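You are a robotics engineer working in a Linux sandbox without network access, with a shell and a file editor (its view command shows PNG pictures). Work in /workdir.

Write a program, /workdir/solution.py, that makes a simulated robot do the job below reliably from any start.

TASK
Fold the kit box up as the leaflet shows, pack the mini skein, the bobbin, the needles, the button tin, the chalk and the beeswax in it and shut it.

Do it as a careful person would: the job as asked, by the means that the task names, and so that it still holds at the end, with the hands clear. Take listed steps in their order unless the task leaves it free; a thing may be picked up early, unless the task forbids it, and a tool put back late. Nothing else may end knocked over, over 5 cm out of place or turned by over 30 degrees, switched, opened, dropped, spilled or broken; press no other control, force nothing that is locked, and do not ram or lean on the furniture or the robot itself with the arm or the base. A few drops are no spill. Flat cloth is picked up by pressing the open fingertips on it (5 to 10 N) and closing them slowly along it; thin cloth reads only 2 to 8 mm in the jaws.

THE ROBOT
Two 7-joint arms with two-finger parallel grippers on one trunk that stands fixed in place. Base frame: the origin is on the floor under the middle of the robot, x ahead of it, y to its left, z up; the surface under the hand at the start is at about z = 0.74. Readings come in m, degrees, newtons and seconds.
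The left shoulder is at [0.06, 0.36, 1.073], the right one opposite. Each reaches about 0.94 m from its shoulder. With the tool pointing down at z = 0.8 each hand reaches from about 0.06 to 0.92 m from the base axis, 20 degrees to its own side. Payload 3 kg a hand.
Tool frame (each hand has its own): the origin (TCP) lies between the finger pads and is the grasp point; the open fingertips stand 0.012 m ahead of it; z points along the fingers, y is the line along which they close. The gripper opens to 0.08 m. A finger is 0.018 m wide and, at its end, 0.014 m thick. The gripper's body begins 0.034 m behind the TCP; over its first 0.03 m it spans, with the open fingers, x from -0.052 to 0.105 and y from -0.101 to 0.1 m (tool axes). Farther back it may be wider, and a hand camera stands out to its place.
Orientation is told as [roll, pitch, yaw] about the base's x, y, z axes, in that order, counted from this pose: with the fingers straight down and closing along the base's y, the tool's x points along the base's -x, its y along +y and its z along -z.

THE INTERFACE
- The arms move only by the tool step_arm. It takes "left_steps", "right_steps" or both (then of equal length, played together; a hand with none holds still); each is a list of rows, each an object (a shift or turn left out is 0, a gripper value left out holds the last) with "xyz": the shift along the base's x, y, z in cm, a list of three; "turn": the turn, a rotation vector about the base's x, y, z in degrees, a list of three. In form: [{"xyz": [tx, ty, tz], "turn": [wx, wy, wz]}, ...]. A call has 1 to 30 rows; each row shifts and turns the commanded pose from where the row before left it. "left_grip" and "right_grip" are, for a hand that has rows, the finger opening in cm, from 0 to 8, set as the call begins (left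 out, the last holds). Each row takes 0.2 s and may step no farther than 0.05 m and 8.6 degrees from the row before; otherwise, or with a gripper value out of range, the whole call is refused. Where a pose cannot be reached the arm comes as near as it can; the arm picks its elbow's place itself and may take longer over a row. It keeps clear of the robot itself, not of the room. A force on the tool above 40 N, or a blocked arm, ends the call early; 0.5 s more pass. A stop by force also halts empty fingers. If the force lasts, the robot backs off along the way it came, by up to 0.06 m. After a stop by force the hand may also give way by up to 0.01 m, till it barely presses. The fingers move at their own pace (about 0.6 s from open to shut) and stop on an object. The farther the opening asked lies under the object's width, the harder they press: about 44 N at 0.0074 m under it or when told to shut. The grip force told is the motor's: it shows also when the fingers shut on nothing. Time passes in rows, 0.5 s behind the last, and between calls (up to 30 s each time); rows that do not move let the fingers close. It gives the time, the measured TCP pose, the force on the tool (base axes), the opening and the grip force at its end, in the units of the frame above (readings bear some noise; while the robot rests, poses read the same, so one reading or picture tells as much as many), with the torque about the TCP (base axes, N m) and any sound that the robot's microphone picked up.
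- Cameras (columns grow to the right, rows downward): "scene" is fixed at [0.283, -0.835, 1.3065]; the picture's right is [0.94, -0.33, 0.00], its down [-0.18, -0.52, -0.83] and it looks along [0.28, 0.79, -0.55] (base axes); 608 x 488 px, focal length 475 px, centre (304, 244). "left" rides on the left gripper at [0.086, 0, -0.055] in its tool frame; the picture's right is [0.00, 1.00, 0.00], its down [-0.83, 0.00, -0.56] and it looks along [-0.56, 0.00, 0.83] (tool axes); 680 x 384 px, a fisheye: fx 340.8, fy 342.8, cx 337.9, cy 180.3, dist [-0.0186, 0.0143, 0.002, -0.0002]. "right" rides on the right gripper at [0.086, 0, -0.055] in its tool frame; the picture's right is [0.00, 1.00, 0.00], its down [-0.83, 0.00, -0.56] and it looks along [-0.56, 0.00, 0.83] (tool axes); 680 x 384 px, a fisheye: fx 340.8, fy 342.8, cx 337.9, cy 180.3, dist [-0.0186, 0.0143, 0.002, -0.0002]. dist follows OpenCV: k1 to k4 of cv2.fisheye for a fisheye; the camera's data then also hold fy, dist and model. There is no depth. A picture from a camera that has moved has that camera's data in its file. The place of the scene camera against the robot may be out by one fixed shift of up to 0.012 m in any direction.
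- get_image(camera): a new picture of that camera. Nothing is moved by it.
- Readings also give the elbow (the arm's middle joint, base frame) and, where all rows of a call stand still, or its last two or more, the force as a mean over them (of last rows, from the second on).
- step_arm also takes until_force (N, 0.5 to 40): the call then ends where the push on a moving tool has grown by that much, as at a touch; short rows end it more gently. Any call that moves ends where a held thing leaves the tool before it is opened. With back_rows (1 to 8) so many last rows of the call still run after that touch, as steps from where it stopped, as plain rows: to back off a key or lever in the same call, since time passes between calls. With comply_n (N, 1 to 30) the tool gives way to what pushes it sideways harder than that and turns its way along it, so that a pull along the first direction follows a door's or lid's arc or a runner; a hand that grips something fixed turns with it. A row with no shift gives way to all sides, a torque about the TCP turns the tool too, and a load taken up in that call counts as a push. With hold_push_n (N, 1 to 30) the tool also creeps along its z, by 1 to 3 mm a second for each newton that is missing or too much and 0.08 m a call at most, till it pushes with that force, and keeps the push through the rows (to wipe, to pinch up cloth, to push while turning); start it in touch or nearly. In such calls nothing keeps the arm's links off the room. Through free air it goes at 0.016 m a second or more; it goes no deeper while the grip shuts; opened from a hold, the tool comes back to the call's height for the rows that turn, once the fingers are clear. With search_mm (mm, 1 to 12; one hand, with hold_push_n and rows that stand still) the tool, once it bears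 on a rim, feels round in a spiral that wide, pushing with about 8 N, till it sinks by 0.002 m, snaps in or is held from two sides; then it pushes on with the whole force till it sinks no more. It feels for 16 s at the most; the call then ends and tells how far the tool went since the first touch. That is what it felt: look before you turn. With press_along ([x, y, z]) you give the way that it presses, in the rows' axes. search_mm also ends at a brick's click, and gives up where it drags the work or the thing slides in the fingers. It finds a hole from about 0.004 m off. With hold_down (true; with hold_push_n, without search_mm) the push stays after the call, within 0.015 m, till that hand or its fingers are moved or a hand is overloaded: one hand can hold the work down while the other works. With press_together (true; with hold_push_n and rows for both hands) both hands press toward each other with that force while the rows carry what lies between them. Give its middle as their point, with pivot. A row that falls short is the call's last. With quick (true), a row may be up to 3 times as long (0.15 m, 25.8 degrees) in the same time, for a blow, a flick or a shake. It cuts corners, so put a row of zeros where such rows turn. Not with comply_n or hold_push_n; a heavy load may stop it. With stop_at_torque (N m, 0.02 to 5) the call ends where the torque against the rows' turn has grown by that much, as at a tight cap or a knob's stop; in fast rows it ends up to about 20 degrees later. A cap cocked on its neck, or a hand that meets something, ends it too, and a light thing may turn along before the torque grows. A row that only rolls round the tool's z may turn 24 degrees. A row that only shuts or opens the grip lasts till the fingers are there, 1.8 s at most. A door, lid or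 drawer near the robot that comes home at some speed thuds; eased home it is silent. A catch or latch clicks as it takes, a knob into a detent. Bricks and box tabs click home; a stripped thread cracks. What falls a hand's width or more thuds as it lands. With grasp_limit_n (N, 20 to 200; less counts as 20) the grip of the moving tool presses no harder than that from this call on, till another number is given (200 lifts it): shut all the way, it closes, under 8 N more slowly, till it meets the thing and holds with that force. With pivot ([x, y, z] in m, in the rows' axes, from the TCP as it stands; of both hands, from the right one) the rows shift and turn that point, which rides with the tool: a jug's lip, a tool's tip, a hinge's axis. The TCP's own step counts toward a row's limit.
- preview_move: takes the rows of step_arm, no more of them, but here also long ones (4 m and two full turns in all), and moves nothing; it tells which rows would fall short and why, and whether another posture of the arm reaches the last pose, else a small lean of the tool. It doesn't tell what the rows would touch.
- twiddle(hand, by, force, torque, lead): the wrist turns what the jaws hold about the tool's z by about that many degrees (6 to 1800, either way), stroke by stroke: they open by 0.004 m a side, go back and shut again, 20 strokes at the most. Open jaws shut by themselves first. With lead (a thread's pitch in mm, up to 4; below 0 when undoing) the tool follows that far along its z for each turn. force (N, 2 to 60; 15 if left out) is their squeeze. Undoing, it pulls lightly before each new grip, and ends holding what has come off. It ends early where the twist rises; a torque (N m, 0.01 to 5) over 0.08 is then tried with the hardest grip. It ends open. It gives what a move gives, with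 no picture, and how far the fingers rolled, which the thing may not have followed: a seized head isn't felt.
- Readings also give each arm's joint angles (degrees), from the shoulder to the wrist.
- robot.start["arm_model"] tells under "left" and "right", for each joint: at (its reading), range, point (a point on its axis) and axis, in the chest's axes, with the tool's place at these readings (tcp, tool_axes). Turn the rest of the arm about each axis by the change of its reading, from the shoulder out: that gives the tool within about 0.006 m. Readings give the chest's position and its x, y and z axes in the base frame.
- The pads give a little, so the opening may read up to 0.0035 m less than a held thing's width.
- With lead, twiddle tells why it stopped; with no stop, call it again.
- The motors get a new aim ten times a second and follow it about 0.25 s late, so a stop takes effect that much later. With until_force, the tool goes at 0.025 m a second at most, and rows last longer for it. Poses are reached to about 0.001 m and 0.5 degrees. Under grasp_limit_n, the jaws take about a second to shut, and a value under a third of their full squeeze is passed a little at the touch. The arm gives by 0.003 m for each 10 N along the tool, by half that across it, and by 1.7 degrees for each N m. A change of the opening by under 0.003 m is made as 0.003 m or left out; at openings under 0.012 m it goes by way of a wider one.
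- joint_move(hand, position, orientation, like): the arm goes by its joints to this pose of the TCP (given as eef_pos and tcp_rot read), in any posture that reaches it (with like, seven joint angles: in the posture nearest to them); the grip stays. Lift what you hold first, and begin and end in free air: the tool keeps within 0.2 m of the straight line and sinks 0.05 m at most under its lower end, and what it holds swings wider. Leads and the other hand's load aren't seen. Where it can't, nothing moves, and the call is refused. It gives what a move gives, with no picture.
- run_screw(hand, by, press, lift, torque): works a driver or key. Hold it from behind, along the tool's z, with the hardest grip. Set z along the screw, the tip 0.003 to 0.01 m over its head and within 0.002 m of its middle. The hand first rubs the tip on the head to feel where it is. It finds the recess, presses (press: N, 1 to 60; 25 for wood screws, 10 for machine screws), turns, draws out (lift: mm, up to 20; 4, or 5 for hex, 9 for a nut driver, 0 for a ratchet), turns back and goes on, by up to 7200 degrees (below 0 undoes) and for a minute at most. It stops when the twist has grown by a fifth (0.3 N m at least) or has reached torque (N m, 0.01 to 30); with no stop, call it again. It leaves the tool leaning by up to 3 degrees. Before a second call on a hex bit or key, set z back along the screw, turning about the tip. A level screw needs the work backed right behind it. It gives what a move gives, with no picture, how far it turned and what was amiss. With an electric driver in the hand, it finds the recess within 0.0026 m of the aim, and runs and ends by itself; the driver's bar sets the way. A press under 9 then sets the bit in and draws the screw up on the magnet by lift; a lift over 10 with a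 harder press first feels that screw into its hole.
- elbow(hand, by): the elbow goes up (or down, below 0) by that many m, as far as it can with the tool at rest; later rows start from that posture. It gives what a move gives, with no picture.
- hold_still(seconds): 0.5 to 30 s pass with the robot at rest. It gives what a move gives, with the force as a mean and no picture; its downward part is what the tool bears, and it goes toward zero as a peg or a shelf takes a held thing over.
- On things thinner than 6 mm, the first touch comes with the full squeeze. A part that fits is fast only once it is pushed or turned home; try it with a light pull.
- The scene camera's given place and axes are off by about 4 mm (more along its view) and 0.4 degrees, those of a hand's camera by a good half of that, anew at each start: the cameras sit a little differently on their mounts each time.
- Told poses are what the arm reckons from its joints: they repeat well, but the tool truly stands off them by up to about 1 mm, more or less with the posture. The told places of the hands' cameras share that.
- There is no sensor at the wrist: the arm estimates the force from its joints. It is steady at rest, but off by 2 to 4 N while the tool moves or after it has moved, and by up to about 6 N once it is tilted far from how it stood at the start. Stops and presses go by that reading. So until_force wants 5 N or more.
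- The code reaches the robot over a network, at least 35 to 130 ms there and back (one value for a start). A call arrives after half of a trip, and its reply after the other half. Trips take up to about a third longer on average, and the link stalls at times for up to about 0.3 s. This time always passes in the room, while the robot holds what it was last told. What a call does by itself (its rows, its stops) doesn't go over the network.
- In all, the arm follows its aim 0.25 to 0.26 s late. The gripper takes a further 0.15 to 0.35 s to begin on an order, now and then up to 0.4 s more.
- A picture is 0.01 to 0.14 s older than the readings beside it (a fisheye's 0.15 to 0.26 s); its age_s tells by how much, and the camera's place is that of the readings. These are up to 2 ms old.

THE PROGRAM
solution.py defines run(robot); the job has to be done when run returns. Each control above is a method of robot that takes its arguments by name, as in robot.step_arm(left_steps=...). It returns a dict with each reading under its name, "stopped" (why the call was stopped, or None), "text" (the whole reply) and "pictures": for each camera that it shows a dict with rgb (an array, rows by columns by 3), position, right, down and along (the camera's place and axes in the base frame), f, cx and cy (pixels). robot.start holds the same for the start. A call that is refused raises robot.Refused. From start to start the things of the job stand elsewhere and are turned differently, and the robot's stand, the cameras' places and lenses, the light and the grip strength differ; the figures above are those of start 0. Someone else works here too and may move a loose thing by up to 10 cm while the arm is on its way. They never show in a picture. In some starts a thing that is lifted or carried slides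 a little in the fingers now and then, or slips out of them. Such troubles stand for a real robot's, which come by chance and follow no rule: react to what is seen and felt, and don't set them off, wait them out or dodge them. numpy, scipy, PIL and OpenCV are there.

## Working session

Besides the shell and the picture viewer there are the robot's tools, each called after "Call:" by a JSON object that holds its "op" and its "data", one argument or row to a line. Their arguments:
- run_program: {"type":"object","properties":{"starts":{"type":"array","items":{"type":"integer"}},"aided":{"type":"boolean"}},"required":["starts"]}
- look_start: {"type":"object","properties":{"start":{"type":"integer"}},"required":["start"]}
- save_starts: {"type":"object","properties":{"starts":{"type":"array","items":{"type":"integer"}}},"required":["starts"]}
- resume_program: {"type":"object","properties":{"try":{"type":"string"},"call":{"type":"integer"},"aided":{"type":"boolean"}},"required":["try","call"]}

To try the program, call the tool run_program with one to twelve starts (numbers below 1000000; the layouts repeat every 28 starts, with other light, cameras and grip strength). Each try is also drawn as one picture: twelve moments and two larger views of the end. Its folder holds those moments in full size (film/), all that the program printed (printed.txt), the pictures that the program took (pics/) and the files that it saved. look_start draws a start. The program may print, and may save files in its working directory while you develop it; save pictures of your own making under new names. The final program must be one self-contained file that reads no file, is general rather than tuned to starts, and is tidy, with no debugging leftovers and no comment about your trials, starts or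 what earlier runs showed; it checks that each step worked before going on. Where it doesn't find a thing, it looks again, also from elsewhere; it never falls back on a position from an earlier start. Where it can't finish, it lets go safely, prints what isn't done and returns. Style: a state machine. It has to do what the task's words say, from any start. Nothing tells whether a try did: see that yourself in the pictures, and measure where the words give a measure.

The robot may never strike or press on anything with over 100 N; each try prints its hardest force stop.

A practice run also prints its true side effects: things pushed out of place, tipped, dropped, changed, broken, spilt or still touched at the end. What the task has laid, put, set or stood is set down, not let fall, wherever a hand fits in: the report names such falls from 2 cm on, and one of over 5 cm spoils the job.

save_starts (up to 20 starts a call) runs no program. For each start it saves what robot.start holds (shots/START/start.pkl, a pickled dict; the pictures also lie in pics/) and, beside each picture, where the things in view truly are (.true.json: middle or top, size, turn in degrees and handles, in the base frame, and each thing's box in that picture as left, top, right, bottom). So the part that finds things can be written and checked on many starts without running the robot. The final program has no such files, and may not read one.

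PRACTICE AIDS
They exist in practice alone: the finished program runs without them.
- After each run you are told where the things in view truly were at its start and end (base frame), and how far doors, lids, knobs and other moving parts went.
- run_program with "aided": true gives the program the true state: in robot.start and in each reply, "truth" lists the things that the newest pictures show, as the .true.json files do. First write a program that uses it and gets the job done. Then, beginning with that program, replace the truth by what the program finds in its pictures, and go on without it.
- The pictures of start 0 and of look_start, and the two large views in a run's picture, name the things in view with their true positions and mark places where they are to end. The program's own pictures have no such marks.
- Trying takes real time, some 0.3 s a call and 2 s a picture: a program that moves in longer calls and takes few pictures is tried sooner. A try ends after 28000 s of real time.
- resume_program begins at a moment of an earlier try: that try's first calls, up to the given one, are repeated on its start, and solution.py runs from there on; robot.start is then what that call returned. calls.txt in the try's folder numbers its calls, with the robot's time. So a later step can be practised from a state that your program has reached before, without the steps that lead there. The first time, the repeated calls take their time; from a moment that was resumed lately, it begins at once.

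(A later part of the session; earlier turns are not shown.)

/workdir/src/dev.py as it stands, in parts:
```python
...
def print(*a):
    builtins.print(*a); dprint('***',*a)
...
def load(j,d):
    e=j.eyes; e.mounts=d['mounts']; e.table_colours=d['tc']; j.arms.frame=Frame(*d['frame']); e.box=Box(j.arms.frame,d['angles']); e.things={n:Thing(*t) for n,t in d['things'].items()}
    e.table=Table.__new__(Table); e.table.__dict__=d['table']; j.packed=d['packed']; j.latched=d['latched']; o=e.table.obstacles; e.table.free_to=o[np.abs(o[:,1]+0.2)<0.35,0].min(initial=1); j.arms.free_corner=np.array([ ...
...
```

```bash
cd /workdir; cat src/d_job.py src/dev.py
```

```text
# ----------------------------------------------------------------------------------- looking

SUPPORT = 0.7        # the share of the box's border that has to be where it is expected
IN_SHAPE, HALF_HIDDEN = 0.003, 0.009   # misfits of a thing in full view and of one in the box
LOOKOUTS = (0.32, 0.5, 0.4)


class Eyes:
    """Keeps track of the box, the things and the table with the two hand cameras."""

    def __init__(self, arms):
        self.arms = arms
        self.mounts = dict.fromkeys(HANDS, np.zeros(6))
        self.table_colours = dict.fromkeys(HANDS)
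        self.box = Box(Frame(), {})
        self.things = {}
        self.table = None
        self.lookouts = 0

    def develop(self, hand, shot):
        picture = Picture(hand, shot, self.mounts[hand], self.table_colours[hand])
        self.table_colours[hand] = picture.table
        return picture

    def picture(self, hand):
        return self.develop(hand, self.arms.ask("get_image", camera=hand)["pictures"][hand])

    def overlook(self, hands=HANDS):
        """Pictures of the table from high up, each time from another place."""
        x = LOOKOUTS[self.lookouts % len(LOOKOUTS)]
        self.lookouts += 1
        for hand in hands:
            pose = at(x, {LEFT: 0.3, RIGHT: -0.15}[hand], TABLE_Z + 0.33, tool())
            fly(self.arms, hand, self.arms.frame.pose_from_base(pose))
        self.arms.move({hand: [self.arms.aimed(hand)] * 2 for hand in hands}, dict.fromkeys(hands, 0.08))
        return [self.picture(hand) for hand in hands]

    def in_tray(self, thing):
        return np.all(np.abs(self.box.frame.from_base([*thing.place, 0])[:2]) < HALF_U)

    def note_things(self, pictures):
        """Takes each thing's nearest sighting on the table."""
        edge = self.table.edge if self.table else 0.2
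        sightings = [thing for picture in pictures for thing in spot_things(picture)
                     if thing.misfit < IN_SHAPE and thing.distance < 0.8
                     and thing.place[0] > edge and -0.6 < thing.place[1] < 0.65]
        found = {thing.name: thing for thing in sorted(sightings, key=lambda thing: -thing.distance)}
        self.things.update(found)
        return found

    def search_things(self):
        pictures = self.overlook([LEFT])
        go_home(self.arms, [LEFT])
        return self.note_things(pictures + [self.picture(LEFT)])

    def survey(self):
        """Finds the flat blank, the cameras' true places on the hands, the things and the table."""
        pictures = self.overlook() + [self.develop(hand, self.arms.robot.start["pictures"][hand]) for hand in HANDS]
        self.box = search_table(self.box, pictures)
        self.arms.frame = self.box.frame
        go_home(self.arms)
        pictures += [self.picture(hand) for hand in HANDS]
        mounts = dict(self.mounts)
        self.box, support = fit_box(self.box, pictures, [], mounts)
        if support < SUPPORT:
            raise Setback("the flat box is not in sight")
        self.mounts = mounts
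        self.note_things(pictures)
        self.table = Table(pictures, self.box, self.things.values())
        self.arms.free_corner = np.array([self.table.free_to - 0.17, self.table.end - 0.15])

    def refit(self, box, pictures, doubtful):
        for name in doubtful:
            box = search_angle(box, name, pictures)
        return fit_box(box, pictures, [name for name, angle in box.angles.items() if angle or name in doubtful])

    def track_box(self, pictures, doubtful=()):
        """Updates the box from these pictures; tells whether it is about where it was."""
        box, support = self.refit(self.box, pictures, doubtful)
        if support < SUPPORT:
            box, support = self.refit(search_table(self.box, pictures), pictures, doubtful)
        if support < SUPPORT:
            box, support = self.refit(box, pictures, list(PANELS)[1:])
        if support < SUPPORT:
            raise Setback("the box is not in sight")
        stayed = box.frame.is_near(self.box.frame, 0.03, 6)
        self.box, self.arms.frame = box, box.frame
        return stayed

    def find_box(self, *doubtful):
        """Looks at the box from both ends and measures the creases in doubt."""
        self.box = Box(self.arms.frame, self.box.angles)
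        for _ in range(3):
            go_home(self.arms)
            try:
                if self.track_box([self.picture(hand) for hand in HANDS], doubtful):
                    return self.box.angles
            except Setback:
                self.track_box(self.overlook(), doubtful)
        raise Setback("the box does not keep its place")

    def expect(self, angles):
        self.box = self.box.folded(angles)


# ----------------------------------------------------------------------------------- the job

UPRIGHT = 84
ROLLED = {"front wall": 90, "wall top": 82, "inner wall": 98}
SPRUNG = {"back wall": 50, "lid": 40, "flap": 45}
SHUT = {"back wall": 88, "lid": 92, "flap": 88}


class Job:
    """A state machine. A state looks whether its step is done and then names the next state;
    else it does some of that step and stays. A setback also keeps it in its state."""

    def __init__(self, robot):
        self.arms = Arms(robot)
        self.eyes = Eyes(self.arms)
        self.packed = set()
        self.attempts = dict.fromkeys(KINDS, 0)
        self.latched = False
        self.states = {  # what is left to do in each, and how often it may be entered
            self.survey: ("find the box and the things", 4),
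            self.place_blank: ("lay the flat box where the hands can work on it", 14),
            self.fold_sides: ("fold the side walls up", 8),
            self.fold_front_ears: ("fold the front ears in", 5),
            self.fold_front: ("fold the front wall and lock its tabs", 6),
            self.fold_back_ears: ("fold the back ears in", 5),
            self.fold_lid: ("fold the back wall and the lid's flap", 5),
            self.fold_wings: ("fold the lid's wings", 8),
            self.pack: ("pack the things", 24),
            self.shut: ("shut the lid", 8),
        }

    def run(self, state):
        entries = dict.fromkeys(self.states, 0)
        while state and entries[state] < self.states[state][1]:
            entries[state] += 1
            try:
                state = state()
            except Setback as setback:
                print(f"Setback while trying to {self.states[state][0]}: {setback}")
                self.recover()
        if state:
            order = list(self.states)
            print("Not done:", "; ".join(self.states[each][0] for each in order[order.index(state):]))
        else:
            print("The box is folded, packed and shut.")

    def recover(self):
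        for _ in range(3):
            try:
                return back_off(self.arms)
            except Setback as setback:
                print(f"Setback while backing off: {setback}")

    def place_for(self, room):
        loose = [thing for thing in self.eyes.things.values() if thing.name not in self.packed]
        return work_place(self.eyes.table, loose, room)

    def survey(self):
        if not self.eyes.table:
            self.eyes.survey()
        else:
            self.eyes.search_things()
        return self.place_blank if len(self.eyes.things) == len(KINDS) or self.eyes.lookouts > 2 else self.survey

    def place_blank(self):
        self.eyes.find_box()
        goal = self.place_for(SIDES_ROOM)
        if self.arms.frame.is_near(goal, 0.01, 3):
            return self.fold_sides
        drag_blank(self.arms, goal)
        return self.place_blank

    def fold_sides(self):
        names = {side: panel_name(side, "wall") for side in (NEAR, FAR)}
        angles = self.eyes.find_box(*names.values())
        if angles[names[NEAR]] < 15 and not self.arms.frame.is_near(self.place_for(SIDES_ROOM), 0.025, 6):
            return self.place_blank
        for side, name in names.items():
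            if angles[name] < UPRIGHT:
                SideFold(self.arms, side, HALF_U, WALL, 0, angles[names[-side]] < 45).run(angles[name], 147, 15)
                self.eyes.expect({name: 87})
                return self.fold_sides
        return self.fold_front_ears

    def ears_out(self, end):
        names = {side: panel_name(side, "ear", end) for side in (FAR, NEAR)}
        angles = self.eyes.find_box(*names.values())
        return [side for side, name in names.items() if angles[name] < 60]

    def fold_front_ears(self):
        sides = self.ears_out(FRONT)
        for side in sides:
            fold_ear(self.arms, side, FRONT)
            self.eyes.expect({panel_name(side, "ear", FRONT): 92})
            slide_tray(self.arms, self.place_for(EAR_ROOM), HANDS)
            leave_wall(self.arms, RIGHT)
        return self.fold_front_ears if sides else self.fold_front

    def fold_front(self):
        angles = self.eyes.find_box(*ROLLED)
        if self.latched and angles["front wall"] > 80 and angles["inner wall"] > 80:
            return self.fold_back_ears
        self.latched = False
        take_wall(self.arms, RIGHT, FAR, BACK)
        slide_tray(self.arms, self.place_for(FRONT_ROOM), [RIGHT])
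        self.arms.travel(LEFT, before_front(), 0)
        self.arms.set_grip(LEFT, 2 * HALF_OPEN, rows=1)
        if angles["front wall"] < 30:
            raise_front(self.arms)
            self.eyes.expect({"front wall": 44})
        if angles["wall top"] + angles["inner wall"] < 35:
            bend_wall_top(self.arms)
        else:
            right_rolled_front(self.arms)
        self.eyes.expect({"front wall": 50, "wall top": 45, "inner wall": 40})
        roll_front(self.arms)
        latch_front(self.arms)
        self.latched = True
        self.eyes.expect(ROLLED)
        leave_wall(self.arms, RIGHT)
        slide_tray(self.arms, self.place_for(BACK_ROOM), [LEFT])
        leave_front(self.arms)
        return self.fold_front

    def fold_back_ears(self):
        sides = self.ears_out(BACK)
        for side in sides:
            fold_ear(self.arms, side, BACK)
            self.eyes.expect({panel_name(side, "ear", BACK): 92})
            slide_tray(self.arms, self.place_for(BACK_ROOM), HANDS)
            leave_wall(self.arms, LEFT)
        return self.fold_back_ears if sides else self.fold_lid

    def fold_lid(self):
        if self.eyes.find_box("back wall", "flap")["flap"] > 30:
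            return self.fold_wings
        take_wall(self.arms, LEFT, FAR, FRONT)
        slide_tray(self.arms, self.place_for(BACK_ROOM), [LEFT])
        raise_lid(self.arms)
        self.eyes.expect({"back wall": 1, "flap": 48})
        return self.fold_lid

    def fold_wings(self):
        names = {side: panel_name(side, "wing") for side in (NEAR, FAR)}
        angles = self.eyes.find_box(*names.values())
        for side, name in names.items():
            if angles[name] < 89:
                SideFold(self.arms, side, LID_U, WING, WING_V, angles[names[-side]] < 45).run(angles[name], 162, 6)
                self.eyes.expect({name: 95})
                return self.fold_wings
        take_front(self.arms)
        slide_tray(self.arms, self.place_for(PACKING_ROOM), [LEFT])
        leave_front(self.arms)
        self.eyes.find_box()
        return self.pack

    def pack(self):
        waiting = [name for name in KINDS if name not in self.packed]
        if waiting and waiting[0] in self.eyes.things:
            self.fetch(waiting[0])
            return self.pack
        self.take_stock()
        return self.shut if len(self.packed) == len(KINDS) else self.pack

    def reach_for(self, name):
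        return Reach(self.arms, self.eyes.table, [other for other in self.eyes.things.values() if other.name != name])

    def hover_over(self, name):
        """Takes the left hand over a thing until a close look finds it under the open jaws."""
        for _ in range(4):
            known, reach = self.eyes.things.pop(name), self.reach_for(name)
            grasp = reach.grasp(known)
            if grasp.hand_room < LEAST_ROOM:
                nudge = reach.nudge(known)
                fly_over(self.arms, nudge.hover, nudge.yaw)
            else:
                fly_over(self.arms, grasp.place, grasp.yaw)
            thing = self.eyes.note_things([self.eyes.picture(LEFT)]).get(name)
            if not thing or np.linalg.norm(thing.place - known.place) < 0.02:
                return thing
        raise Setback(f"the {name} does not keep its place")

    def fetch(self, name):
        """Puts a thing in the box, or first nudges it where it is hemmed in or was missed thrice.
        One that has slipped into the box and cannot be gripped there stays as it lies."""
        eyes = self.eyes
        fell_in = eyes.in_tray(eyes.things[name])
        thing = self.hover_over(name)
        if not thing and not fell_in:
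            raise Setback(f"the {name} is not where it was")
        self.attempts[name] += 1
        reach = self.reach_for(name)
        grasp = thing and reach.grasp(thing)
        awkward = not thing or grasp.hand_room < LEAST_ROOM or grasp.finger_room < 0 or self.attempts[name] > 3
        if not awkward:
            self.put_in(thing, grasp)
        elif not thing or eyes.in_tray(thing):
            self.packed.add(name)
        else:
            nudge = reach.nudge(thing)
            nudge_thing(self.arms, nudge)
            eyes.things[name], self.attempts[name] = nudge.thing, 0

    def put_in(self, thing, grasp):
        arms, eyes, kind = self.arms, self.eyes, KINDS[thing.name]
        pick(arms, grasp, kind.width)
        try:
            carry(arms, grasp, kind.slot[0])
            eyes.track_box([eyes.picture(RIGHT)])
            put(arms, kind.slot)
            self.packed.add(thing.name)
        except Setback:
            if holds_thing(arms):
                put_back(arms)
            raise
        finally:
            eyes.things[thing.name] = thing._replace(place=arms.tcp(LEFT)[0][:2], yaw=arms.frame.yaw + PUT_YAW)

    def take_stock(self):
        """Looks into the box, and over the table unless every thing shows where it was put."""
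        arms, eyes = self.arms, self.eyes
        eyes.find_box()
        arms.move({RIGHT: [at(0, -0.1, 0.2, across(RIGHT))] * 3})
        seen = {thing.name for hand in HANDS for thing in spot_things(eyes.picture(hand))
                if thing.misfit < HALF_HIDDEN and eyes.in_tray(thing)}
        go_home(arms, [RIGHT])
        if len(seen & self.packed) < len(KINDS):
            outside = {name for name, thing in eyes.search_things().items() if not eyes.in_tray(thing)}
            self.packed = (self.packed | seen) - outside

    def shut(self):
        angles = self.eyes.find_box(*SHUT)
        slope = angles["back wall"] + angles["lid"]
        if slope > 170 and angles["flap"] > 70:
            return None
        if slope < 15:
            stand_lid(self.arms)
            self.eyes.expect({"back wall": 28})
            return self.shut
        if angles["lid"] < 15 or slope < 40:
            sweep_lid_over(self.arms, slope)
        else:
            shove_lid_over(self.arms, np.clip(angles["lid"] - 5, 25, 52))
        self.eyes.expect(SPRUNG)
        tuck_flap(self.arms)
        self.eyes.expect(SHUT)
        press_lid_home(self.arms)
        return self.shut


def run(robot):
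    job = Job(robot)
    job.run(job.survey)


# ---- dev harness ----
np.set_printoptions(precision=4, suppress=True, linewidth=200)
AB={'left side':'LS','right side':'RS','left front ear':'LFE','right front ear':'RFE','left back ear':'LBE','right back ear':'RBE','front wall':'FW','wall top':'WT','inner wall':'IW','back wall':'BW','lid':'LID','left lid wing':'LW','right lid wing':'RW','lid flap':'FL'}
import sys, builtins
_LOG=open('log.txt','a')
LOUD=False
def dprint(*a):
    builtins.print(*a,file=_LOG,flush=True)
    if LOUD: builtins.print(*a)
_MODEL={'left': {'at': [-13.8, -38.74, 2.68, 157.16, 1.88, 61.6, -12.63], 'range': [[-164.0, 164.0], [-99.0, 99.0], [-164.0, 164.0], [6.0, 174.0], [-164.0, 164.0], [-33.0, 179.0], [-209.0, 119.0]], 'point': [[0.06, 0.36, 0.0], [0.06, 0.36, 0.0], [-0.1321, 0.3128, 0.2465], [-0.0687, 0.3244, 0.298], [0.2997, 0.4041, 0.1877], [0.2997, 0.4041, 0.1877], [0.3855, 0.4233, 0.0807]], 'axis': [[0.0, 0.0, -1.0], [-0.2386, 0.9711, 0.0], [0.6078, 0.1493, -0.7799], [-0.2029, 0.9788, 0.0293], [-0.8581, -0.1921, 0.4762], [-0.2183, 0.9759, 0.0004], [0.0006, -0.0003, 1.0]], 'slides': [False, False, False, False, False, False, False], 'tcp': [0.3855, 0.4234, -0.0193], 'tool_axes': [[-1.0, 0.0004, 0.0006], [0.0004, 1.0, 0.0003], [-0.0006, 0.0003, -1.0]]}, 'right': {'at': [35.13, 10.5, 4.61, 106.44, -0.93, 63.12, 40.11], 'range': [[-164.0, 164.0], [-99.0, 99.0], [-164.0, 164.0], [6.0, 174.0], [-164.0, 164.0], [-33.0, 179.0], [-209.0, 119.0]], 'point': [[0.06, -0.36, 0.0], [0.06, -0.36, 0.0], [0.1071, -0.3269, 0.3107], [0.1694, -0.2749, 0.2957], [0.4608, -0.0314, 0.1956], [0.4608, -0.0314, 0.1956], [0.5281, 0.0253, 0.0885]], 'axis': [[0.0, 0.0, 1.0], [-0.5755, 0.8178, 0.0], [0.149, 0.1048, 0.9833], [-0.6382, 0.7697, 0.0146], [0.6823, 0.5743, -0.4524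], [-0.6439, 0.7651, 0.0001], [-0.0004, -0.0001, -1.0]], 'slides': [False, False, False, False, False, False, False], 'tcp': [0.5281, 0.0252, -0.0115], 'tool_axes': [[-1.0, 0.0004, 0.0004], [0.0004, 1.0, -0.0001], [-0.0004, -0.0001, -1.0]]}}
class DevArms(Arms):
    def __init__(s,robot):
        robot.start.setdefault('arm_model',_MODEL); s.T={}; s.n=0; s.A={}; s.quiet=False; s.shown={}; super().__init__(robot); s.upd(robot.start)
    def upd(s,r):
        for t in r.get('truth',[]) or []:
            s.T[t['name']]=t
            k=t['name'][8:]
            if k in AB: s.A[AB[k]]=t['now']
    def ask(s,name,**a):
        s.n+=1; r=super().ask(name,**a); s.upd(r); return r
    def true_frame(s):
        b=s.T['kit box']; return Frame(b['centre'][0],b['centre'][1],b['yaw']%360-180)
    def state(s,all=False):
        if 'kit box' not in s.T: return ''
        b=s.T['kit box']; c=s.frame.from_base(b['centre'])*1000
        ch={k:round(v) for k,v in s.A.items() if all or round(v)!=s.shown.get(k,0)}; s.shown.update(ch)
        return f" | {c[0]:.0f},{c[1]:.0f} y{b['yaw']%360-180-s.frame.yaw:.0f}"+(f" t{b['tilt']}" if b['tilt'] else '')+' '+' '.join(f'{k}={v}' for k,v in ch.items())
    def log(s,hs=HANDS,tag=''):
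        fr=sys._getframe(2)
        while fr.f_code.co_name in('set_grip','move','wait','creep','touch_down'): fr=fr.f_back
        m=f"#{s.n} {tag or fr.f_code.co_name[:10]}"
        f=lambda a,d=0:','.join(f'{x:.{d}f}' for x in a)
        for h in hs:
            m+=f" {h[0].upper()} {f(s.pose(h)[0]*1000)} F{f(s.force(h))}"+(f" w{s.opening(h)*1000:.1f}g{s.reply[h+'_gripper_force']:.0f}" if 0.0003<s.opening(h)<0.079 else '')
            m+=f" s{s.swivel(h):.0f}"
            if h==LEFT and s.reply['left_elbow'][1]>0.385: m+=f" EL{s.reply['left_elbow'][1]:.2f}"
        if s.reply['stopped']: m+=' STOP '+str(s.reply['stopped'])[:80]
        for l in s.reply['text'].split('\n'):
            if not l.startswith(('t:','left_','right_','chest','stopped in','stops so far')) and 'joints allow' not in l and l.strip(): m+=' ['+l[:200]+']'
        dprint(f"{s.reply['t']:.0f}s "+m+s.state())
    def move(s,paths,*a,tag='',**k):
        try: super().move(paths,*a,**k)
        finally: s.log(paths,tag)
    def travel(s,h,*a):
        try: super().travel(h,*a)
        finally: s.log([h],'travel')
    def wait(s,t):
        super().wait(t); s.log()
    def pic(s,c):
        r=s.call('get_image',camera=c); dprint('   pic',c,s.state(True)); return r['pictures'][c]
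LONG={'RS':'near wall','LS':'far wall','RFE':'near front ear','LFE':'far front ear','RBE':'near back ear','LBE':'far back ear','FW':'front wall','WT':'wall top','IW':'inner wall','BW':'back wall','LID':'lid','RW':'near wing','LW':'far wing','FL':'flap'}
import time, pickle
class DevEyes(Eyes):
    def report(s,tag):
        a=s.arms; m=f'   == {tag} #{a.n} ({s.box.frame.x:.3f},{s.box.frame.y:.3f},{s.box.frame.yaw:.1f}) q={s.q:.2f}'
        if 'kit box' in a.T:
            t=a.true_frame(); m+=f' err {(s.box.frame.x-t.x)*1e3:.1f},{(s.box.frame.y-t.y)*1e3:.1f},{s.box.frame.yaw-t.yaw:.1f}'
        m+=' '+' '.join(f'{k}={s.box.angles[n]:.0f}'+(f'/{a.A[k]:.0f}' if k in a.A else '') for k,n in LONG.items() if s.box.angles[n] or abs(a.A.get(k,0))>1)
        dprint(m)
    q=0
    def refit(s,*x):
        b,s.q=super().refit(*x); return b,s.q
    def track_box(s,*x):
        t=time.process_time()
        try: return super().track_box(*x)
        finally: s.report(f'track {time.process_time()-t:.1f}s')
    def survey(s):
        super().survey(); s.report('survey'); dprint('   table',s.table.edge,s.table.end,len(s.table.obstacles),{h:(m*1e3).round(1) for h,m in s.mounts.items()})
    def note_things(s,p):
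        f=super().note_things(p); T=s.arms.T
        dprint('   things',' '.join(f"{n[:4]}"+(f"({(t.place[0]-T[n]['centre'][0])*1e3:.0f},{(t.place[1]-T[n]['centre'][1])*1e3:.0f})" if n in T else f"{t.place.round(3)}")+f"m{t.misfit*1e3:.1f}" for n,t in f.items()))
        return f
_Arms,_Eyes=Arms,Eyes
Arms,Eyes=DevArms,DevEyes
def print(*a):
    builtins.print(*a); dprint('***',*a)
def save(j,tag):
    e=j.eyes; pickle.dump(dict(mounts=e.mounts,tc=e.table_colours,frame=(j.arms.frame.x,j.arms.frame.y,j.arms.frame.yaw),angles=e.box.angles,things={n:tuple(t) for n,t in e.things.items()},table=e.table and e.table.__dict__,packed=j.packed,latched=j.latched),open(f'state_{j.arms.n:03d}_{tag}.pkl','wb'))
def load(j,d):
    e=j.eyes; e.mounts=d['mounts']; e.table_colours=d['tc']; j.arms.frame=Frame(*d['frame']); e.box=Box(j.arms.frame,d['angles']); e.things={n:Thing(*t) for n,t in d['things'].items()}
    e.table=Table.__new__(Table); e.table.__dict__=d['table']; j.packed=d['packed']; j.latched=d['latched']; o=e.table.obstacles; e.table.free_to=o[np.abs(o[:,1]+0.2)<0.35,0].min(initial=1); j.arms.free_corner=np.array([e.table.free_to-0.17,e.table.end-0.15])
STATES=['survey','place_blank','fold_sides','fold_front_ears','fold_front','fold_back_ears','fold_lid','fold_wings','pack','shut']
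class Stop(Exception): pass
STOP=None; RESUME=None; MAXSET=6
def wrap(name):
    f=getattr(Job,name)
    def g(j):
        dprint(f'=== {name} #{j.arms.n}'); save(j,name)
        if name==STOP or j.setbacks>=MAXSET: raise Stop
        try: return f(j)
        except Setback: j.setbacks+=1; raise
    setattr(Job,name,g)
for _n in STATES: wrap(_n)
Job.setbacks=0
def run(robot):
    j=Job(robot)
    try:
        if RESUME:
            import base64,zlib
            load(j,pickle.loads(zlib.decompress(base64.b64decode(RESUME[1])))); j.arms.n=RESUME[2]; j.run(getattr(j,RESUME[0]))
        else: j.run(j.survey)
    except Stop: print('stopped')
    print('END',j.arms.state(True))
```

```bash
cd /workdir; cat src/c_fold.py
```

```text
# ----------------------------------------------------------------------------------- folding

CLEAR_Z = 0.11
SQUEEZE_N = 24       # keeps a card's edge on the pad that lifts it
GIVE_PER_N = 0.0005  # how far an arm gives sideways
TIPPING = 11         # degrees by which the tray is tipped to get a finger under an edge
LEAST_X = 0.42       # nearer than this a raised hand crowds its own shoulder


def home(arms, hand):
    """Where a hand waits with its camera on the box."""
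    x, y, _ = arms.frame.to_base([0, {LEFT: 0.2, RIGHT: -0.34}[hand], 0])
    return arms.frame.pose_from_base(at(max(x, LEAST_X), y, TABLE_Z + 0.2, across(hand)))


def way_out(arms, pose):
    """The left hand's way from a pose to where it may swing about: first along x, out from
    beside the leaflet, then along y, off the room's wall."""
    tip, rotation = arms.frame.pose_to_base(pose)
    x, y = np.minimum(tip[:2], arms.free_corner)
    return [arms.frame.pose_from_base(at(x, each, tip[2], rotation)) for each in (tip[1], y)]


def fly(arms, hand, pose):
    """Travels to a pose in free air, from wherever the hand hovers."""
    if hand == RIGHT:
        return arms.travel(hand, pose, 0)
    leaving, (turn_in, landing) = way_out(arms, arms.aimed(hand)), way_out(arms, pose)
    if np.linalg.norm(leaving[-1][0] - arms.aimed(hand)[0]) > 0.01:
        arms.move({hand: leaving})
    arms.travel(hand, landing, 0)
    if np.linalg.norm(landing[0] - pose[0]) > 0.01:
        arms.move({hand: [turn_in, pose]})


def go_home(arms, hands=HANDS):
    for hand in hands:
        if np.linalg.norm(arms.aimed(hand)[0] - home(arms, hand)[0]) > 0.03:
            fly(arms, hand, home(arms, hand))
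    arms.move({hand: [home(arms, hand)] * 2 for hand in hands}, dict.fromkeys(hands, 0.08))


def lane(hand, v=0.0):
    """Where a hand waits while the left one works on the near side and the right on the far."""
    own = OWN_SIDE[hand]
    return at(-0.14 * own, v + 0.2 * own, 0.16, tool(-45 * own))


def back_off(arms):
    """Takes the hands up and apart, one that holds the card last, lest the card springs away."""
    poses = {hand: arms.pose(hand) for hand in HANDS}
    apart = poses[LEFT][0][:2] - poses[RIGHT][0][:2]
    apart *= 0.04 / np.linalg.norm(apart) if np.linalg.norm(apart) < 0.35 else 0

    def rise(hand):
        z = poses[hand][0][2]
        return [shifted(poses[hand], *apart * OWN_SIDE[hand] * share, max(least, height - z))
                for share, least, height in ((0.3, 0.03, 0.08), (1, 0.05, 0.14))]

    holding = [hand for hand in HANDS if 0.001 < arms.opening(hand) < 0.015]
    free = [hand for hand in HANDS if hand not in holding]
    for hands in filter(None, [free] + [[hand] for hand in holding]):
        if hands[0] in holding:
            arms.set_grip(hands[0], 0.04, grasp_limit_n=FIRM_N)
        try:
            arms.move({hand: rise(hand) for hand in hands}, step=0.02)
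        except Setback:
            if min(arms.pose(hand)[0][2] for hand in hands) < 0.075:
                raise
    v = {hand: pose[0][1] for hand, pose in poses.items()}
    if v[LEFT] - v[RIGHT] < 0.1:
        arms.move({hand: [lane(hand, (v[LEFT] + v[RIGHT]) / 2)] for hand in HANDS})
    go_home(arms)


def drag_blank(arms, goal):
    """Presses a fingertip on the floor and one on the lid and draws the blank toward `goal`.
    The hands go slowly, lest they chatter, and a little too far, for they slip."""
    start, spots = arms.frame, {LEFT: (0, 0.06), RIGHT: (0, -0.24)}

    def press(hand, z, share=0.0):
        return start.pose_from_base(start.toward(goal, share).pose_to_base(at(*spots[hand], z, across(hand, 15))))

    arms.move({hand: [press(hand, 0.1), press(hand, 0.009)] for hand in HANDS}, dict.fromkeys(HANDS, 0))
    arms.move({hand: [press(hand, 0.003)] * 3 for hand in HANDS}, step=0.001)
    arms.move({hand: [press(hand, 0.003, share) for share in (0.01, 0.03, 0.3, 0.6, 0.9, 1.15)] for hand in HANDS},
              step=0.003)
    arms.frame = goal
    arms.move({hand: [shifted(arms.aimed(hand), dz=dz) for dz in (0, 0.01, 0.1)] for hand in HANDS})


def lift_arc(width, squeezed):
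    """(reach, height, tilt) of a pad that squeezes a panel's edge and lifts it, while the
    hand tilts just enough for its other finger to keep the card behind the crease down."""
    for angle in (1.5, 3, *range(5, 26, 2), 28, 31, 35, 40, 45, 50, 55, 55):
        height = width * sind(angle)
        reach = squeezed - width * (1 - cosd(angle)) - HALF_CARD * sind(angle)
        tilt = np.degrees(np.arcsin((height - 0.0035) / 0.09))
        yield reach + 0.006 * max(0, angle - 20) / 35, height - 0.002 * angle / 55, min(tilt, 10)


class SideFold:
    """Stands a side wall or a wing up. One hand bars the way on the opposite side; the other
    lifts the panel's edge with a pad and then bends it far enough over to stay upright."""

    # The squeeze makes the far arm give upward and the near one downward.
    SINK = {LEFT: -0.0003, RIGHT: -0.0035}

    def __init__(self, arms, side, crease, width, v, other_is_flat):
        self.arms, self.side, self.crease, self.width, self.v = arms, side, crease, width, v
        self.other_is_flat = other_is_flat
        self.worker, self.helper = (LEFT, RIGHT) if side == NEAR else (RIGHT, LEFT)
        self.edge = crease + width
        self.radius = width - 0.012
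        self.grip = {self.worker: 0.08, self.helper: 0 if other_is_flat else 0.08}

    def pad(self, reach, z, tilt):
        own, side = OWN_SIDE[self.worker], self.side
        jaw = turn("x", -own * 10) @ turn("y", -side * tilt) @ [-side * 0.04, 0, 0]
        return jaw + [side * reach, self.v, z + FINGER * sind(10)], tool(-90 * own, -side * tilt, own * 10)

    def bar(self, gap, z):
        if self.other_is_flat:
            return at(-self.side * (self.edge + FINGER + gap), self.v, FINGER_THICK * sind(17) + z,
                      tool(0, 0, OWN_SIDE[self.helper] * 17))
        return at(-self.side * (self.crease + HALF_CARD + FINGER + gap), self.v + OWN_SIDE[self.helper] * 0.02,
                  0.001 + z, tool(0, -self.side * 9, 0))

    def push(self, reach, z):
        return at(self.side * (reach + FINGER), self.v, z, tool())

    def bend(self, angle):
        reach, z = self.radius * heading(angle) + 0.0005 * heading(angle + 90)
        return self.push(self.crease + reach, HALF_CARD + z)

    def bent_angle(self):
        u, _, z = self.arms.pose(self.worker)[0]
        return np.degrees(np.arctan2(z - HALF_CARD, abs(u) - FINGER - self.crease) + HALF_CARD / self.radius)

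    def close_in(self, poses):
        """Brings the bar down and against the card while the worker passes these five poses."""
        arms, worker, helper = self.arms, self.worker, self.helper
        skim = -0.0003 if self.other_is_flat else 0.0015
        arms.travel(RIGHT, lane(RIGHT, self.v), np.interp(self.v, [WING_V, 0], [-55, -25]))
        arms.move({hand: [lane(hand, self.v)] for hand in HANDS})
        arms.move({worker: poses[:3], helper: [self.bar(0.012, 0.14), self.bar(0.007, 0.02), self.bar(0.007, 0.004)]},
                  self.grip)
        arms.creep({worker: poses[3], helper: self.bar(0.007, skim)}, self.grip, 0.0008)
        arms.creep({worker: poses[4], helper: self.bar(-0.001, skim)}, self.grip, 0.0017)

    def squeeze(self, depth):
        self.arms.creep({self.worker: self.pad(self.edge - depth, self.SINK[self.worker], -3),
                         self.helper: self.bar(-depth, self.SINK[self.helper] - 0.0007)}, self.grip, 0.002, rest=2)
        return (self.arms.force(RIGHT)[0] - self.arms.force(LEFT)[0]) / 2

    def lift_edge(self):
        arms, worker, helper, edge = self.arms, self.worker, self.helper, self.edge
        self.close_in([self.pad(edge + gap, z, -3) for gap, z in
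                       ((0.011, 0.14), (0.007, 0.02), (0.007, 0.004), (0.007, 0), (-0.001, -0.0003))])
        depth = 0.0105
        force = self.squeeze(depth)
        if force < SQUEEZE_N / 3:
            raise Setback("the card's edges are not between the hands")
        if force < SQUEEZE_N - 2:
            depth += min(0.005, (SQUEEZE_N - force) * GIVE_PER_N)
            self.squeeze(depth)
        arms.move({worker: [self.pad(reach, z + 0.7 * self.SINK[worker], tilt)
                            for reach, z, tilt in lift_arc(self.width, edge - depth)]}, step=0.01)
        if abs(arms.force(helper)[0]) < 7:
            raise Setback("the edge slipped off the pad")
        arms.move({worker: [self.pad(edge - 0.009, 0.68 * self.width, 0), self.pad(edge + 0.001, 0.05, 0),
                            self.push(edge + 0.004, 0.045), self.push(edge + 0.004, 0.006)],
                   helper: [self.bar(-0.001, -0.001)]}, step=0.02)

    def run(self, angle, overbend, seconds):
        """Folds the panel on from the angle at which it stands."""
        arms, worker, helper, crease, width = self.arms, self.worker, self.helper, self.crease, self.width
        if angle < 15:
            self.lift_edge()
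        else:
            self.close_in([self.push(self.edge + 0.007, z) for z in (0.14, 0.02, 0.006, 0.006, 0.006)])
        rising = [self.push(crease + width * cosd(a) - 0.002, max(0.006, width * sind(a) - 0.017))
                  for a in (25, 30, 40, 50, 60, 70, 80)]
        arms.move({worker: rising, helper: [self.bar(-0.003, self.SINK[helper] / 2 - 0.001)]}, step=0.01)
        arms.move({worker: [self.bend(a) for a in (*np.linspace(90, overbend, 10), overbend, overbend)]}, step=0.01)
        aim = overbend
        for _ in range(round(seconds / 3)):
            aim = np.clip(aim + np.clip(overbend - self.bent_angle(), -4, 4), overbend - 5, overbend + 10)
            arms.move({worker: [self.bend(aim)] * 12}, step=0.001)
        outside = self.push(crease + 0.024, self.radius)
        arms.move({worker: [self.bend(a) for a in np.linspace(overbend, 90, 6)] + [outside],
                   helper: [self.bar(-0.001, -0.001)]}, step=0.01)
        arms.move({worker: [outside, self.push(crease + 0.024, CLEAR_Z)],
                   helper: [self.bar(0.012, 0.006), self.bar(0.012, CLEAR_Z)]})
        arms.move({hand: [shifted(arms.aimed(hand), du=-0.02 * OWN_SIDE[hand], dz=0.04), lane(hand, self.v)]
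                   for hand in HANDS})


def wall_grip(hand, side, v, z=0.025, out=0.0):
    return at(side * (HALF_U + out), v, z, across(hand, 12))


def take_wall(arms, hand, side, end):
    """Pinches a side wall toward that end."""
    v = end * 0.07
    arms.travel(hand, wall_grip(hand, side, v, CLEAR_Z), -15 if (hand, side) == (RIGHT, FAR) else 0)
    arms.move({hand: [wall_grip(hand, side, v, 0.062, 0.003)]}, {hand: 0.04})
    arms.move({hand: [wall_grip(hand, side, v, 0.025, 0.003)]}, may_lean=False)
    arms.move({hand: [wall_grip(hand, side, v)] * 6}, {hand: 0}, may_lean=False)
    if not 0.001 < arms.opening(hand) < 0.005:
        raise Setback("the side wall is not in the jaws")


def leave_wall(arms, hand):
    pose = arms.aimed(hand)
    arms.set_grip(hand, 0.04, rows=3)
    arms.move({hand: [shifted(pose, dz=z - pose[0][2]) for z in (0.062, CLEAR_Z)]})


def tipped(pose, share):
    """A pose that rides with the tray while its far side is raised by that share of TIPPING."""
    pivot, rotation = np.array([-LID_U - WING, 0, 0]), turn("y", -TIPPING * share)
    return pivot + rotation @ (pose[0] - pivot), rotation @ pose[1]


def fold_ear(arms, side, end):
    """One hand takes the side wall and keeps it, the other sweeps its ear well past square."""
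    worker = LEFT if end == FRONT else RIGHT
    helper = OTHER[worker]

    def sweep(angle, z=0.024, gap=0.0):
        along = np.array([-side * sind(angle), end * cosd(angle), 0])
        normal = np.array([side * cosd(angle), end * sind(angle), 0])
        off = HALF_CARD + gap + 0.016 * abs(normal[0]) + FINGER * abs(normal[1])
        return np.array([side * HALF_U, end * EAR_V, z]) + 0.035 * along + off * normal, across(worker, 5)

    arms.travel(worker, sweep(0, CLEAR_Z, 0.024), 0)
    arms.set_grip(worker, 0, rows=1)
    take_wall(arms, helper, side, -end)
    arms.move({worker: [sweep(0, gap=0.024)]}, may_lean=False)
    angles = np.linspace(0, 155, 14)
    arms.move({worker: [sweep(a) for a in angles] + [sweep(angles[-1])] * 2}, step=0.012, may_lean=False)
    arms.wait(3)
    arms.move({worker: [sweep(a) for a in angles[:6:-1]] + [sweep(80, gap=0.008), sweep(80, CLEAR_Z, 0.008)]},
              step=0.02)


def front_point(wall, top, inner, reach, off):
    """(v, z) of the inner wall's point `reach` from its crease and `off` toward its outer face."""
    total = wall + top + inner
    return (np.array([HALF_V, HALF_CARD]) + WALL * heading(wall) + WALL_TOP * heading(wall + top)
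            + reach * heading(total) + off * heading(total - 90))


FRONT_U, HALF_OPEN = 0.055, 0.02


def before_front():
    return pad_at(FRONT_U, (0.275, 0.11), 20, HALF_OPEN)


def raise_front(arms):
    """The right hand, on the far wall, tips the tray so that a left finger gets under the front's
    edge and stands the front wall up."""
    u, half, held = FRONT_U, HALF_OPEN, arms.aimed(RIGHT)
    length = WALL + WALL_TOP + INNER
    edge_rise = (LID_U + WING + u) * sind(TIPPING)

    def scoop(angle, lean, z=0.0):
        if angle + lean < 90:
            return pad_at(u, front_point(angle, 0, 0, INNER, HALF_CARD) + [0, z], lean, half, 0.016)
        return pad_at(u, front_point(angle, 0, 0, INNER - 0.016, HALF_CARD), lean, half)

    arms.move({RIGHT: [tipped(held, 1)] * 3}, step=0.01)
    under = scoop(0, 30, edge_rise)
    arms.move({LEFT: [shifted(under, dv=0.03, dz=0.03), shifted(under, dv=0.025), shifted(under, dv=-0.001)]},
              step=0.02)
    shares = np.linspace(1, 0, 7)[1:]
    arms.move({LEFT: [scoop(np.degrees(np.arcsin(edge_rise * (1 - s) / length)), 30, edge_rise * s)
                      for s in shares],
               RIGHT: [tipped(held, s) for s in shares]})
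    arms.move({LEFT: [scoop(a, np.interp(a, [40, 90], [30, 15])) for a in [*range(25, 95, 5), 90, 90]]},
              step=0.01)
    arms.wait(2)
    arms.move({LEFT: [scoop(a, 20) for a in (80, 70, 60, 50, 40)]
               + [pad_at(u, vz, 20, half) for vz in ((0.215, 0.06), (0.215, 0.11))] + [before_front()]}, step=0.02)


def leading_tip(vz, lean):
    """The left hand with the tip of its leading finger at that (v, z)."""
    return pad_at(FRONT_U, vz, lean, -HALF_OPEN - FINGER_THICK / 2)


def on_inner_wall(wall, top, inner, reach, lean, lead=0.0):
    off = HALF_CARD - lead + FINGER_THICK / 2 * abs(sind(wall + top + inner + lean))
    return leading_tip(front_point(wall, top, inner, reach, off), lean)


def bend_wall_top(arms):
    """Pushes close to the wall top, so that its crease yields before the inner wall's."""
    arms.move({LEFT: [leading_tip((0.215, 0.05), 25)]
               + [on_inner_wall(wall, 0, 0, 0.024, 25) for wall in range(40, 100, 10)]}, step=0.01)
    arms.move({LEFT: [on_inner_wall(90, top, 5, np.interp(top, [30, 90], [0.018, 0.026]),
                                    np.interp(top, [30, 90], [25, 15]), 0.004) for top in range(3, 93, 3)]}, step=0.005)


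def right_rolled_front(arms):
    """Stands a front wall up again whose creases are bent already."""
    arms.move({LEFT: [leading_tip((v, 0.061), 12) for v in (0.2, 0.075)]}, step=0.008)


def front_grip(z, dv=0.0, u=FRONT_U):
    return at(u, HALF_V - WALL_TOP / 2 + dv, z, tool())


def roll_front(arms):
    """Swings the inner wall down over the ears and takes the double wall in the jaws."""
    def pad(total, lean, thick=0.0):
        return pad_at(FRONT_U, front_point(90, 90, total - 180, 0.04, HALF_CARD), lean, -HALF_OPEN - thick)

    arms.move({LEFT: [on_inner_wall(90, 80, inner, 0.036, 12, 0.002) for inner in range(20, 53, 3)]
               + [pad(222, 10, 0.004), pad(230, 6), pad(240, 3), pad(248, 0)]
               + [front_grip(0.0115, -0.003)] * 3}, step=0.002)
    arms.move({LEFT: [front_grip(0.0115)] * 8}, {LEFT: 0}, step=0.002)
    if arms.opening(LEFT) < 0.007:
        raise Setback("the double wall is not in the jaws")


def latch_front(arms):
    """The jaws work the inner wall over the slots and the palm presses its tabs home."""
    arms.clicks = 0
    for rock in (0.003, 0.006, 0.006):
        for _ in range(10):
            if arms.opening(LEFT) < 0.01:
                break
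            arms.move({LEFT: [front_grip(z) for z in (0.016, 0.006, 0.006, 0.012)]}, {LEFT: 0}, step=0.002)
        arms.move({LEFT: [front_grip(0.0125)] * 3}, {LEFT: 0.014})
        arms.move({LEFT: [front_grip(0)] + [front_grip(-0.001)] * 3}, {LEFT: 0.005}, step=0.002)
        if arms.clicks < 2:
            arms.move({LEFT: [front_grip(-0.001, dv) for dv in (-rock, rock, 0)]}, step=0.001)
        arms.move({LEFT: [front_grip(0.0115)]}, step=0.004)
        if arms.clicks:
            return
    raise Setback("the tabs did not click")


def take_front(arms):
    arms.move({LEFT: [front_grip(z, u=0) for z in (CLEAR_Z, 0.02)]}, {LEFT: 0.03})
    arms.set_grip(LEFT, 0.005)
    if not 0.007 < arms.opening(LEFT) < 0.012:
        raise Setback("the front wall is not in the jaws")


def slide_tray(arms, goal, hands):
    """These hands, of which one holds the tray, take it to `goal`."""
    if not arms.frame.is_near(goal, 0.004, 1):
        arms.move({hand: [arms.frame.pose_from_base(goal.pose_to_base(arms.aimed(hand)))] for hand in hands}, step=0.02)
        arms.frame = goal


def leave_front(arms):
    pose = arms.aimed(LEFT)
    arms.move({LEFT: [pose] * 4 + [shifted(pose, dz=CLEAR_Z)]}, {LEFT: 0.024})


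def lid_point(wall, lid=0.0, reach=LID, off=0.0):
    """(v, z) of the lid's point `reach` from its crease and `off` toward its outer face."""
    return (np.array([-HALF_V, HALF_CARD]) + BACK_WALL * heading(180 - wall)
            + reach * heading(180 - wall - lid) + off * heading(270 - wall - lid))


def flap_grip(wall, lean=0.0, u=0.0):
    """Holds the flap while the lid stands at that angle."""
    return pad_at(u, lid_point(wall) + 0.026 * heading(90 - lean), lean)


def raise_lid(arms):
    """The left hand, on the far wall, tips the tray so that a right finger gets under the
    flap. That hand stands back wall and lid up, then lays them back by the flap, which folds."""
    u, half, held = 0.05, HALF_OPEN, arms.aimed(LEFT)
    edge_rise = (LID_U + WING + u) * sind(TIPPING)

    def scoop(angle, lean, z=0.0):
        if angle + lean < 90:
            return pad_at(u, lid_point(angle, 0, LID + FLAP, HALF_CARD) + [0, z], -lean, -half, 0.016)
        return pad_at(u, lid_point(angle, 0, LID + FLAP - 0.018, HALF_CARD), -lean, -half)

    under = scoop(0, 30, edge_rise)
    arms.travel(RIGHT, shifted(under, dv=-0.03, dz=0.1), 0)
    arms.move({LEFT: [tipped(held, 1)] * 3, RIGHT: [arms.aimed(RIGHT)]}, {RIGHT: 2 * half}, step=0.01)
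    arms.move({RIGHT: [shifted(under, dv=-0.03, dz=0.03), shifted(under, dv=-0.025), shifted(under, dv=0.001)]},
              step=0.02)
    shares = np.linspace(1, 0, 7)[1:]
    rise = np.degrees(edge_rise / (BACK_WALL + LID + FLAP))
    arms.move({RIGHT: [scoop(rise * (1 - s), 30, edge_rise * s) for s in shares],
               LEFT: [tipped(held, s) for s in shares]})
    arms.move({RIGHT: [scoop(a, np.interp(a, [55, 88], [30, 0])) for a in (*range(10, 90, 5), 88)]}, step=0.02)
    arms.move({RIGHT: [flap_grip(90, 0, u)] * 7}, {RIGHT: 0})
    if not 0.001 < arms.opening(RIGHT) < 0.006:
        raise Setback("the flap is not in the jaws")
    arms.move({RIGHT: [flap_grip(a, 0, u) for a in range(85, -5, -5)] + [flap_grip(-0.3, 4, u)] * 5}, step=0.02)
    pose = flap_grip(0, 0, u)
    arms.move({RIGHT: [pose] * 4 + [shifted(pose, dz=CLEAR_Z)]}, {RIGHT: 0.08})
    leave_wall(arms, LEFT)
```

```bash
cd /workdir; python3 - <<'E'
import pickle
L=pickle.load(open('v/layouts.pkl','rb')); print(L.keys()); print({k:(v if k!='table' else {a:(b if a!='obstacles' else b.shape) for a,b in v.items()}) for k,v in L[0].items()})
F=pickle.load(open('v/leaflets.pkl','rb')); print(F)
E
cat shots/0/pics/*left*.true.json | head -c 3000; ls shots | wc -l
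```

```text
dict_keys([0, 1, 2, 3, 4, 5, 6, 7, 8, 9, 10, 11, 12, 13, 14, 15, 16, 17, 18, 19, 20, 21, 22, 23, 24, 25, 26, 27])
{'frame': (np.float64(0.595), np.float64(-0.046), -26.0), 'things': [('mini skein', array([0.506, 0.352]), 168.0, 0, 0), ('bobbin', array([0.755, 0.309]), 9.0, 0, 0), ('needles', array([0.655, 0.513]), 169.0, 0, 0), ('button tin', array([0.521, 0.446]), 0.0, 0, 0), ('chalk', array([0.652, 0.375]), 165.0, 0, 0), ('beeswax', array([0.743, 0.211]), 10.0, 0, 0)], 'table': {'edge': np.float64(0.42600000000000027), 'end': np.float64(0.5760000000000012), 'obstacles': (8070, 2)}}
{3: (0.801, 0.019, -90.0), 8: (0.717, -0.129, -90.0), 26: (0.767, 0.072, -85.0), 21: (0.876, -0.016, -99.0), 13: (0.779, -0.077, -81.0), 14: (0.796, -0.018, -94.0), 24: (0.773, 0.033, -89.0), 20: (0.742, -0.041, -80.0), 10: (0.934, -0.047, -81.0), 18: (0.796, 0.004, -95.0), 15: (0.74, -0.056, -91.0), 0: (0.933, -0.052, -87), 19: (0.904, 0.026, -90), 22: (0.936, 0.02, -90)}
{"time_s": 0.0, "things": [{"name": "kit box", "centre": [0.595, -0.046, 0.741], "size": [0.203, 0.213, 0.003], "yaw": 154.0, "tilt": 0, "foot_top_z": [0.74, 0.743], "box": [3, 23, 125, 202]}, {"name": "mini skein", "centre": [0.506, 0.352, 0.75], "size": [0.035, 0.065, 0.02], "yaw": 78.0, "tilt": 0, "foot_top_z": [0.74, 0.76], "box": [277, 14, 314, 75]}, {"name": "kit box inside", "top": [0.594, -0.048, 0.743], "size": [0.176, 0.176], "yaw": 154.0}, {"name": "bobbin", "centre": [0.755, 0.309, 0.75], "size": [0.034, 0.034, 0.021], "yaw": -61.0, "tilt": 0, "foot_top_z": [0.74, 0.761], "box": [265, 207, 290, 235]}, {"name": "needles", "centre": [0.655, 0.513, 0.748], "size": [0.024, 0.08, 0.016], "yaw": 79.0, "tilt": 0, "foot_top_z": [0.74, 0.756], "box": [408, 129, 445, 189]}, {"name": "button tin", "centre": [0.521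, 0.446, 0.749], "size": [0.046, 0.046, 0.018], "yaw": 160.0, "tilt": 0, "foot_top_z": [0.74, 0.758], "box": [361, 36, 403, 79]}, {"name": "chalk", "centre": [0.652, 0.375, 0.748], "size": [0.04, 0.052, 0.017], "yaw": 75.0, "tilt": 0, "foot_top_z": [0.74, 0.757], "box": [300, 135, 339, 182]}, {"name": "beeswax", "centre": [0.743, 0.211, 0.748], "size": [0.04, 0.035, 0.017], "yaw": 160.0, "tilt": 0, "foot_top_z": [0.74, 0.757], "box": [199, 199, 227, 226]}, {"name": "kit box left side", "centre": [0.71, -0.102, 0.741], "moves": "turns", "axis": [-0.43, -0.9, 0.0], "pivot": [0.686, -0.09, 0.741], "now": 0.0, "shut_open": [90.0, 0.0], "box": [22, 155, 108, 222]}, {"name": "kit box front wall", "centre": [0.653, 0.074, 0.741], "moves": "turns", "axis": [0.9, -0.43, 0.0], "pivot": [0.641, 0.05, 0.741], "now": -0.0, "shut_open": [90.0, 0.0], "box": [108, 90, 147, 214]}, {"name": "kit box left front ear", "centre": [0.768, 0.018, 0.741], "handles": [[0.768, 0.043, 0.741]], "moves": "turns", "axis": [0.9, -0.43, 0.0], "pivot": [0.756, -0.009, 0.741], "now": -0.0, "shut_open": [90.0, 0.0], "box": [106, 202, 136, 231]}, {"name": "kit box wall top", "centre": [0.666, 0.101, 0.741], "moves": "turns", "axis": [0.9, -0.43, 0.0], "pivot": [0.664, 0.098, 0.741], "now": -0.0, "shut_open": [90.0, 0.0], "box": [133, 108, 150, 214]}, {"name": "kit box inner wall", "centre": [0.678, 0.127, 0.741], "handles": [[0.686, 0.144, 0.741]], "moves": "turns", "axis": [0.9, -0.43, 0.0], "pivot": [0.667, 0.104, 0.741], "now": -0.0, "shut_open": [90.0, 0.0], "box": [136, 108, 183, 224]}, {"name": "kit box right side", "centre": [0.479, 0.009, 0.741], "moves": "turns", "axis": [0.43, 0.9, 0.0], "pivot": [0.503, -0.002, 0.741], "now": 0.0, "shut_open": [90.0, 0.0], "box": [1, -16, 133, 113]}, {"name": "kit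 box back wall", "centre": [0.537, -0.166, 0.741], "moves": "turns", "axis": [-0.9, 0.43, 0.0], "pivot": [0.549, -0.142, 0.741], "now": -0.0, "shut_open": [90.0, 0.0], "box": [-18, 32, 37, 161]}, {"name": "kit box left back ear", "centre": [0.653, -0.221, 0.741], "handles": [[0.634, -0.237, 0.741]], "moves": "turns", "axis": [-0.9, 0.43, 0.0], "pivot": [0.666, -0.195, 028
```

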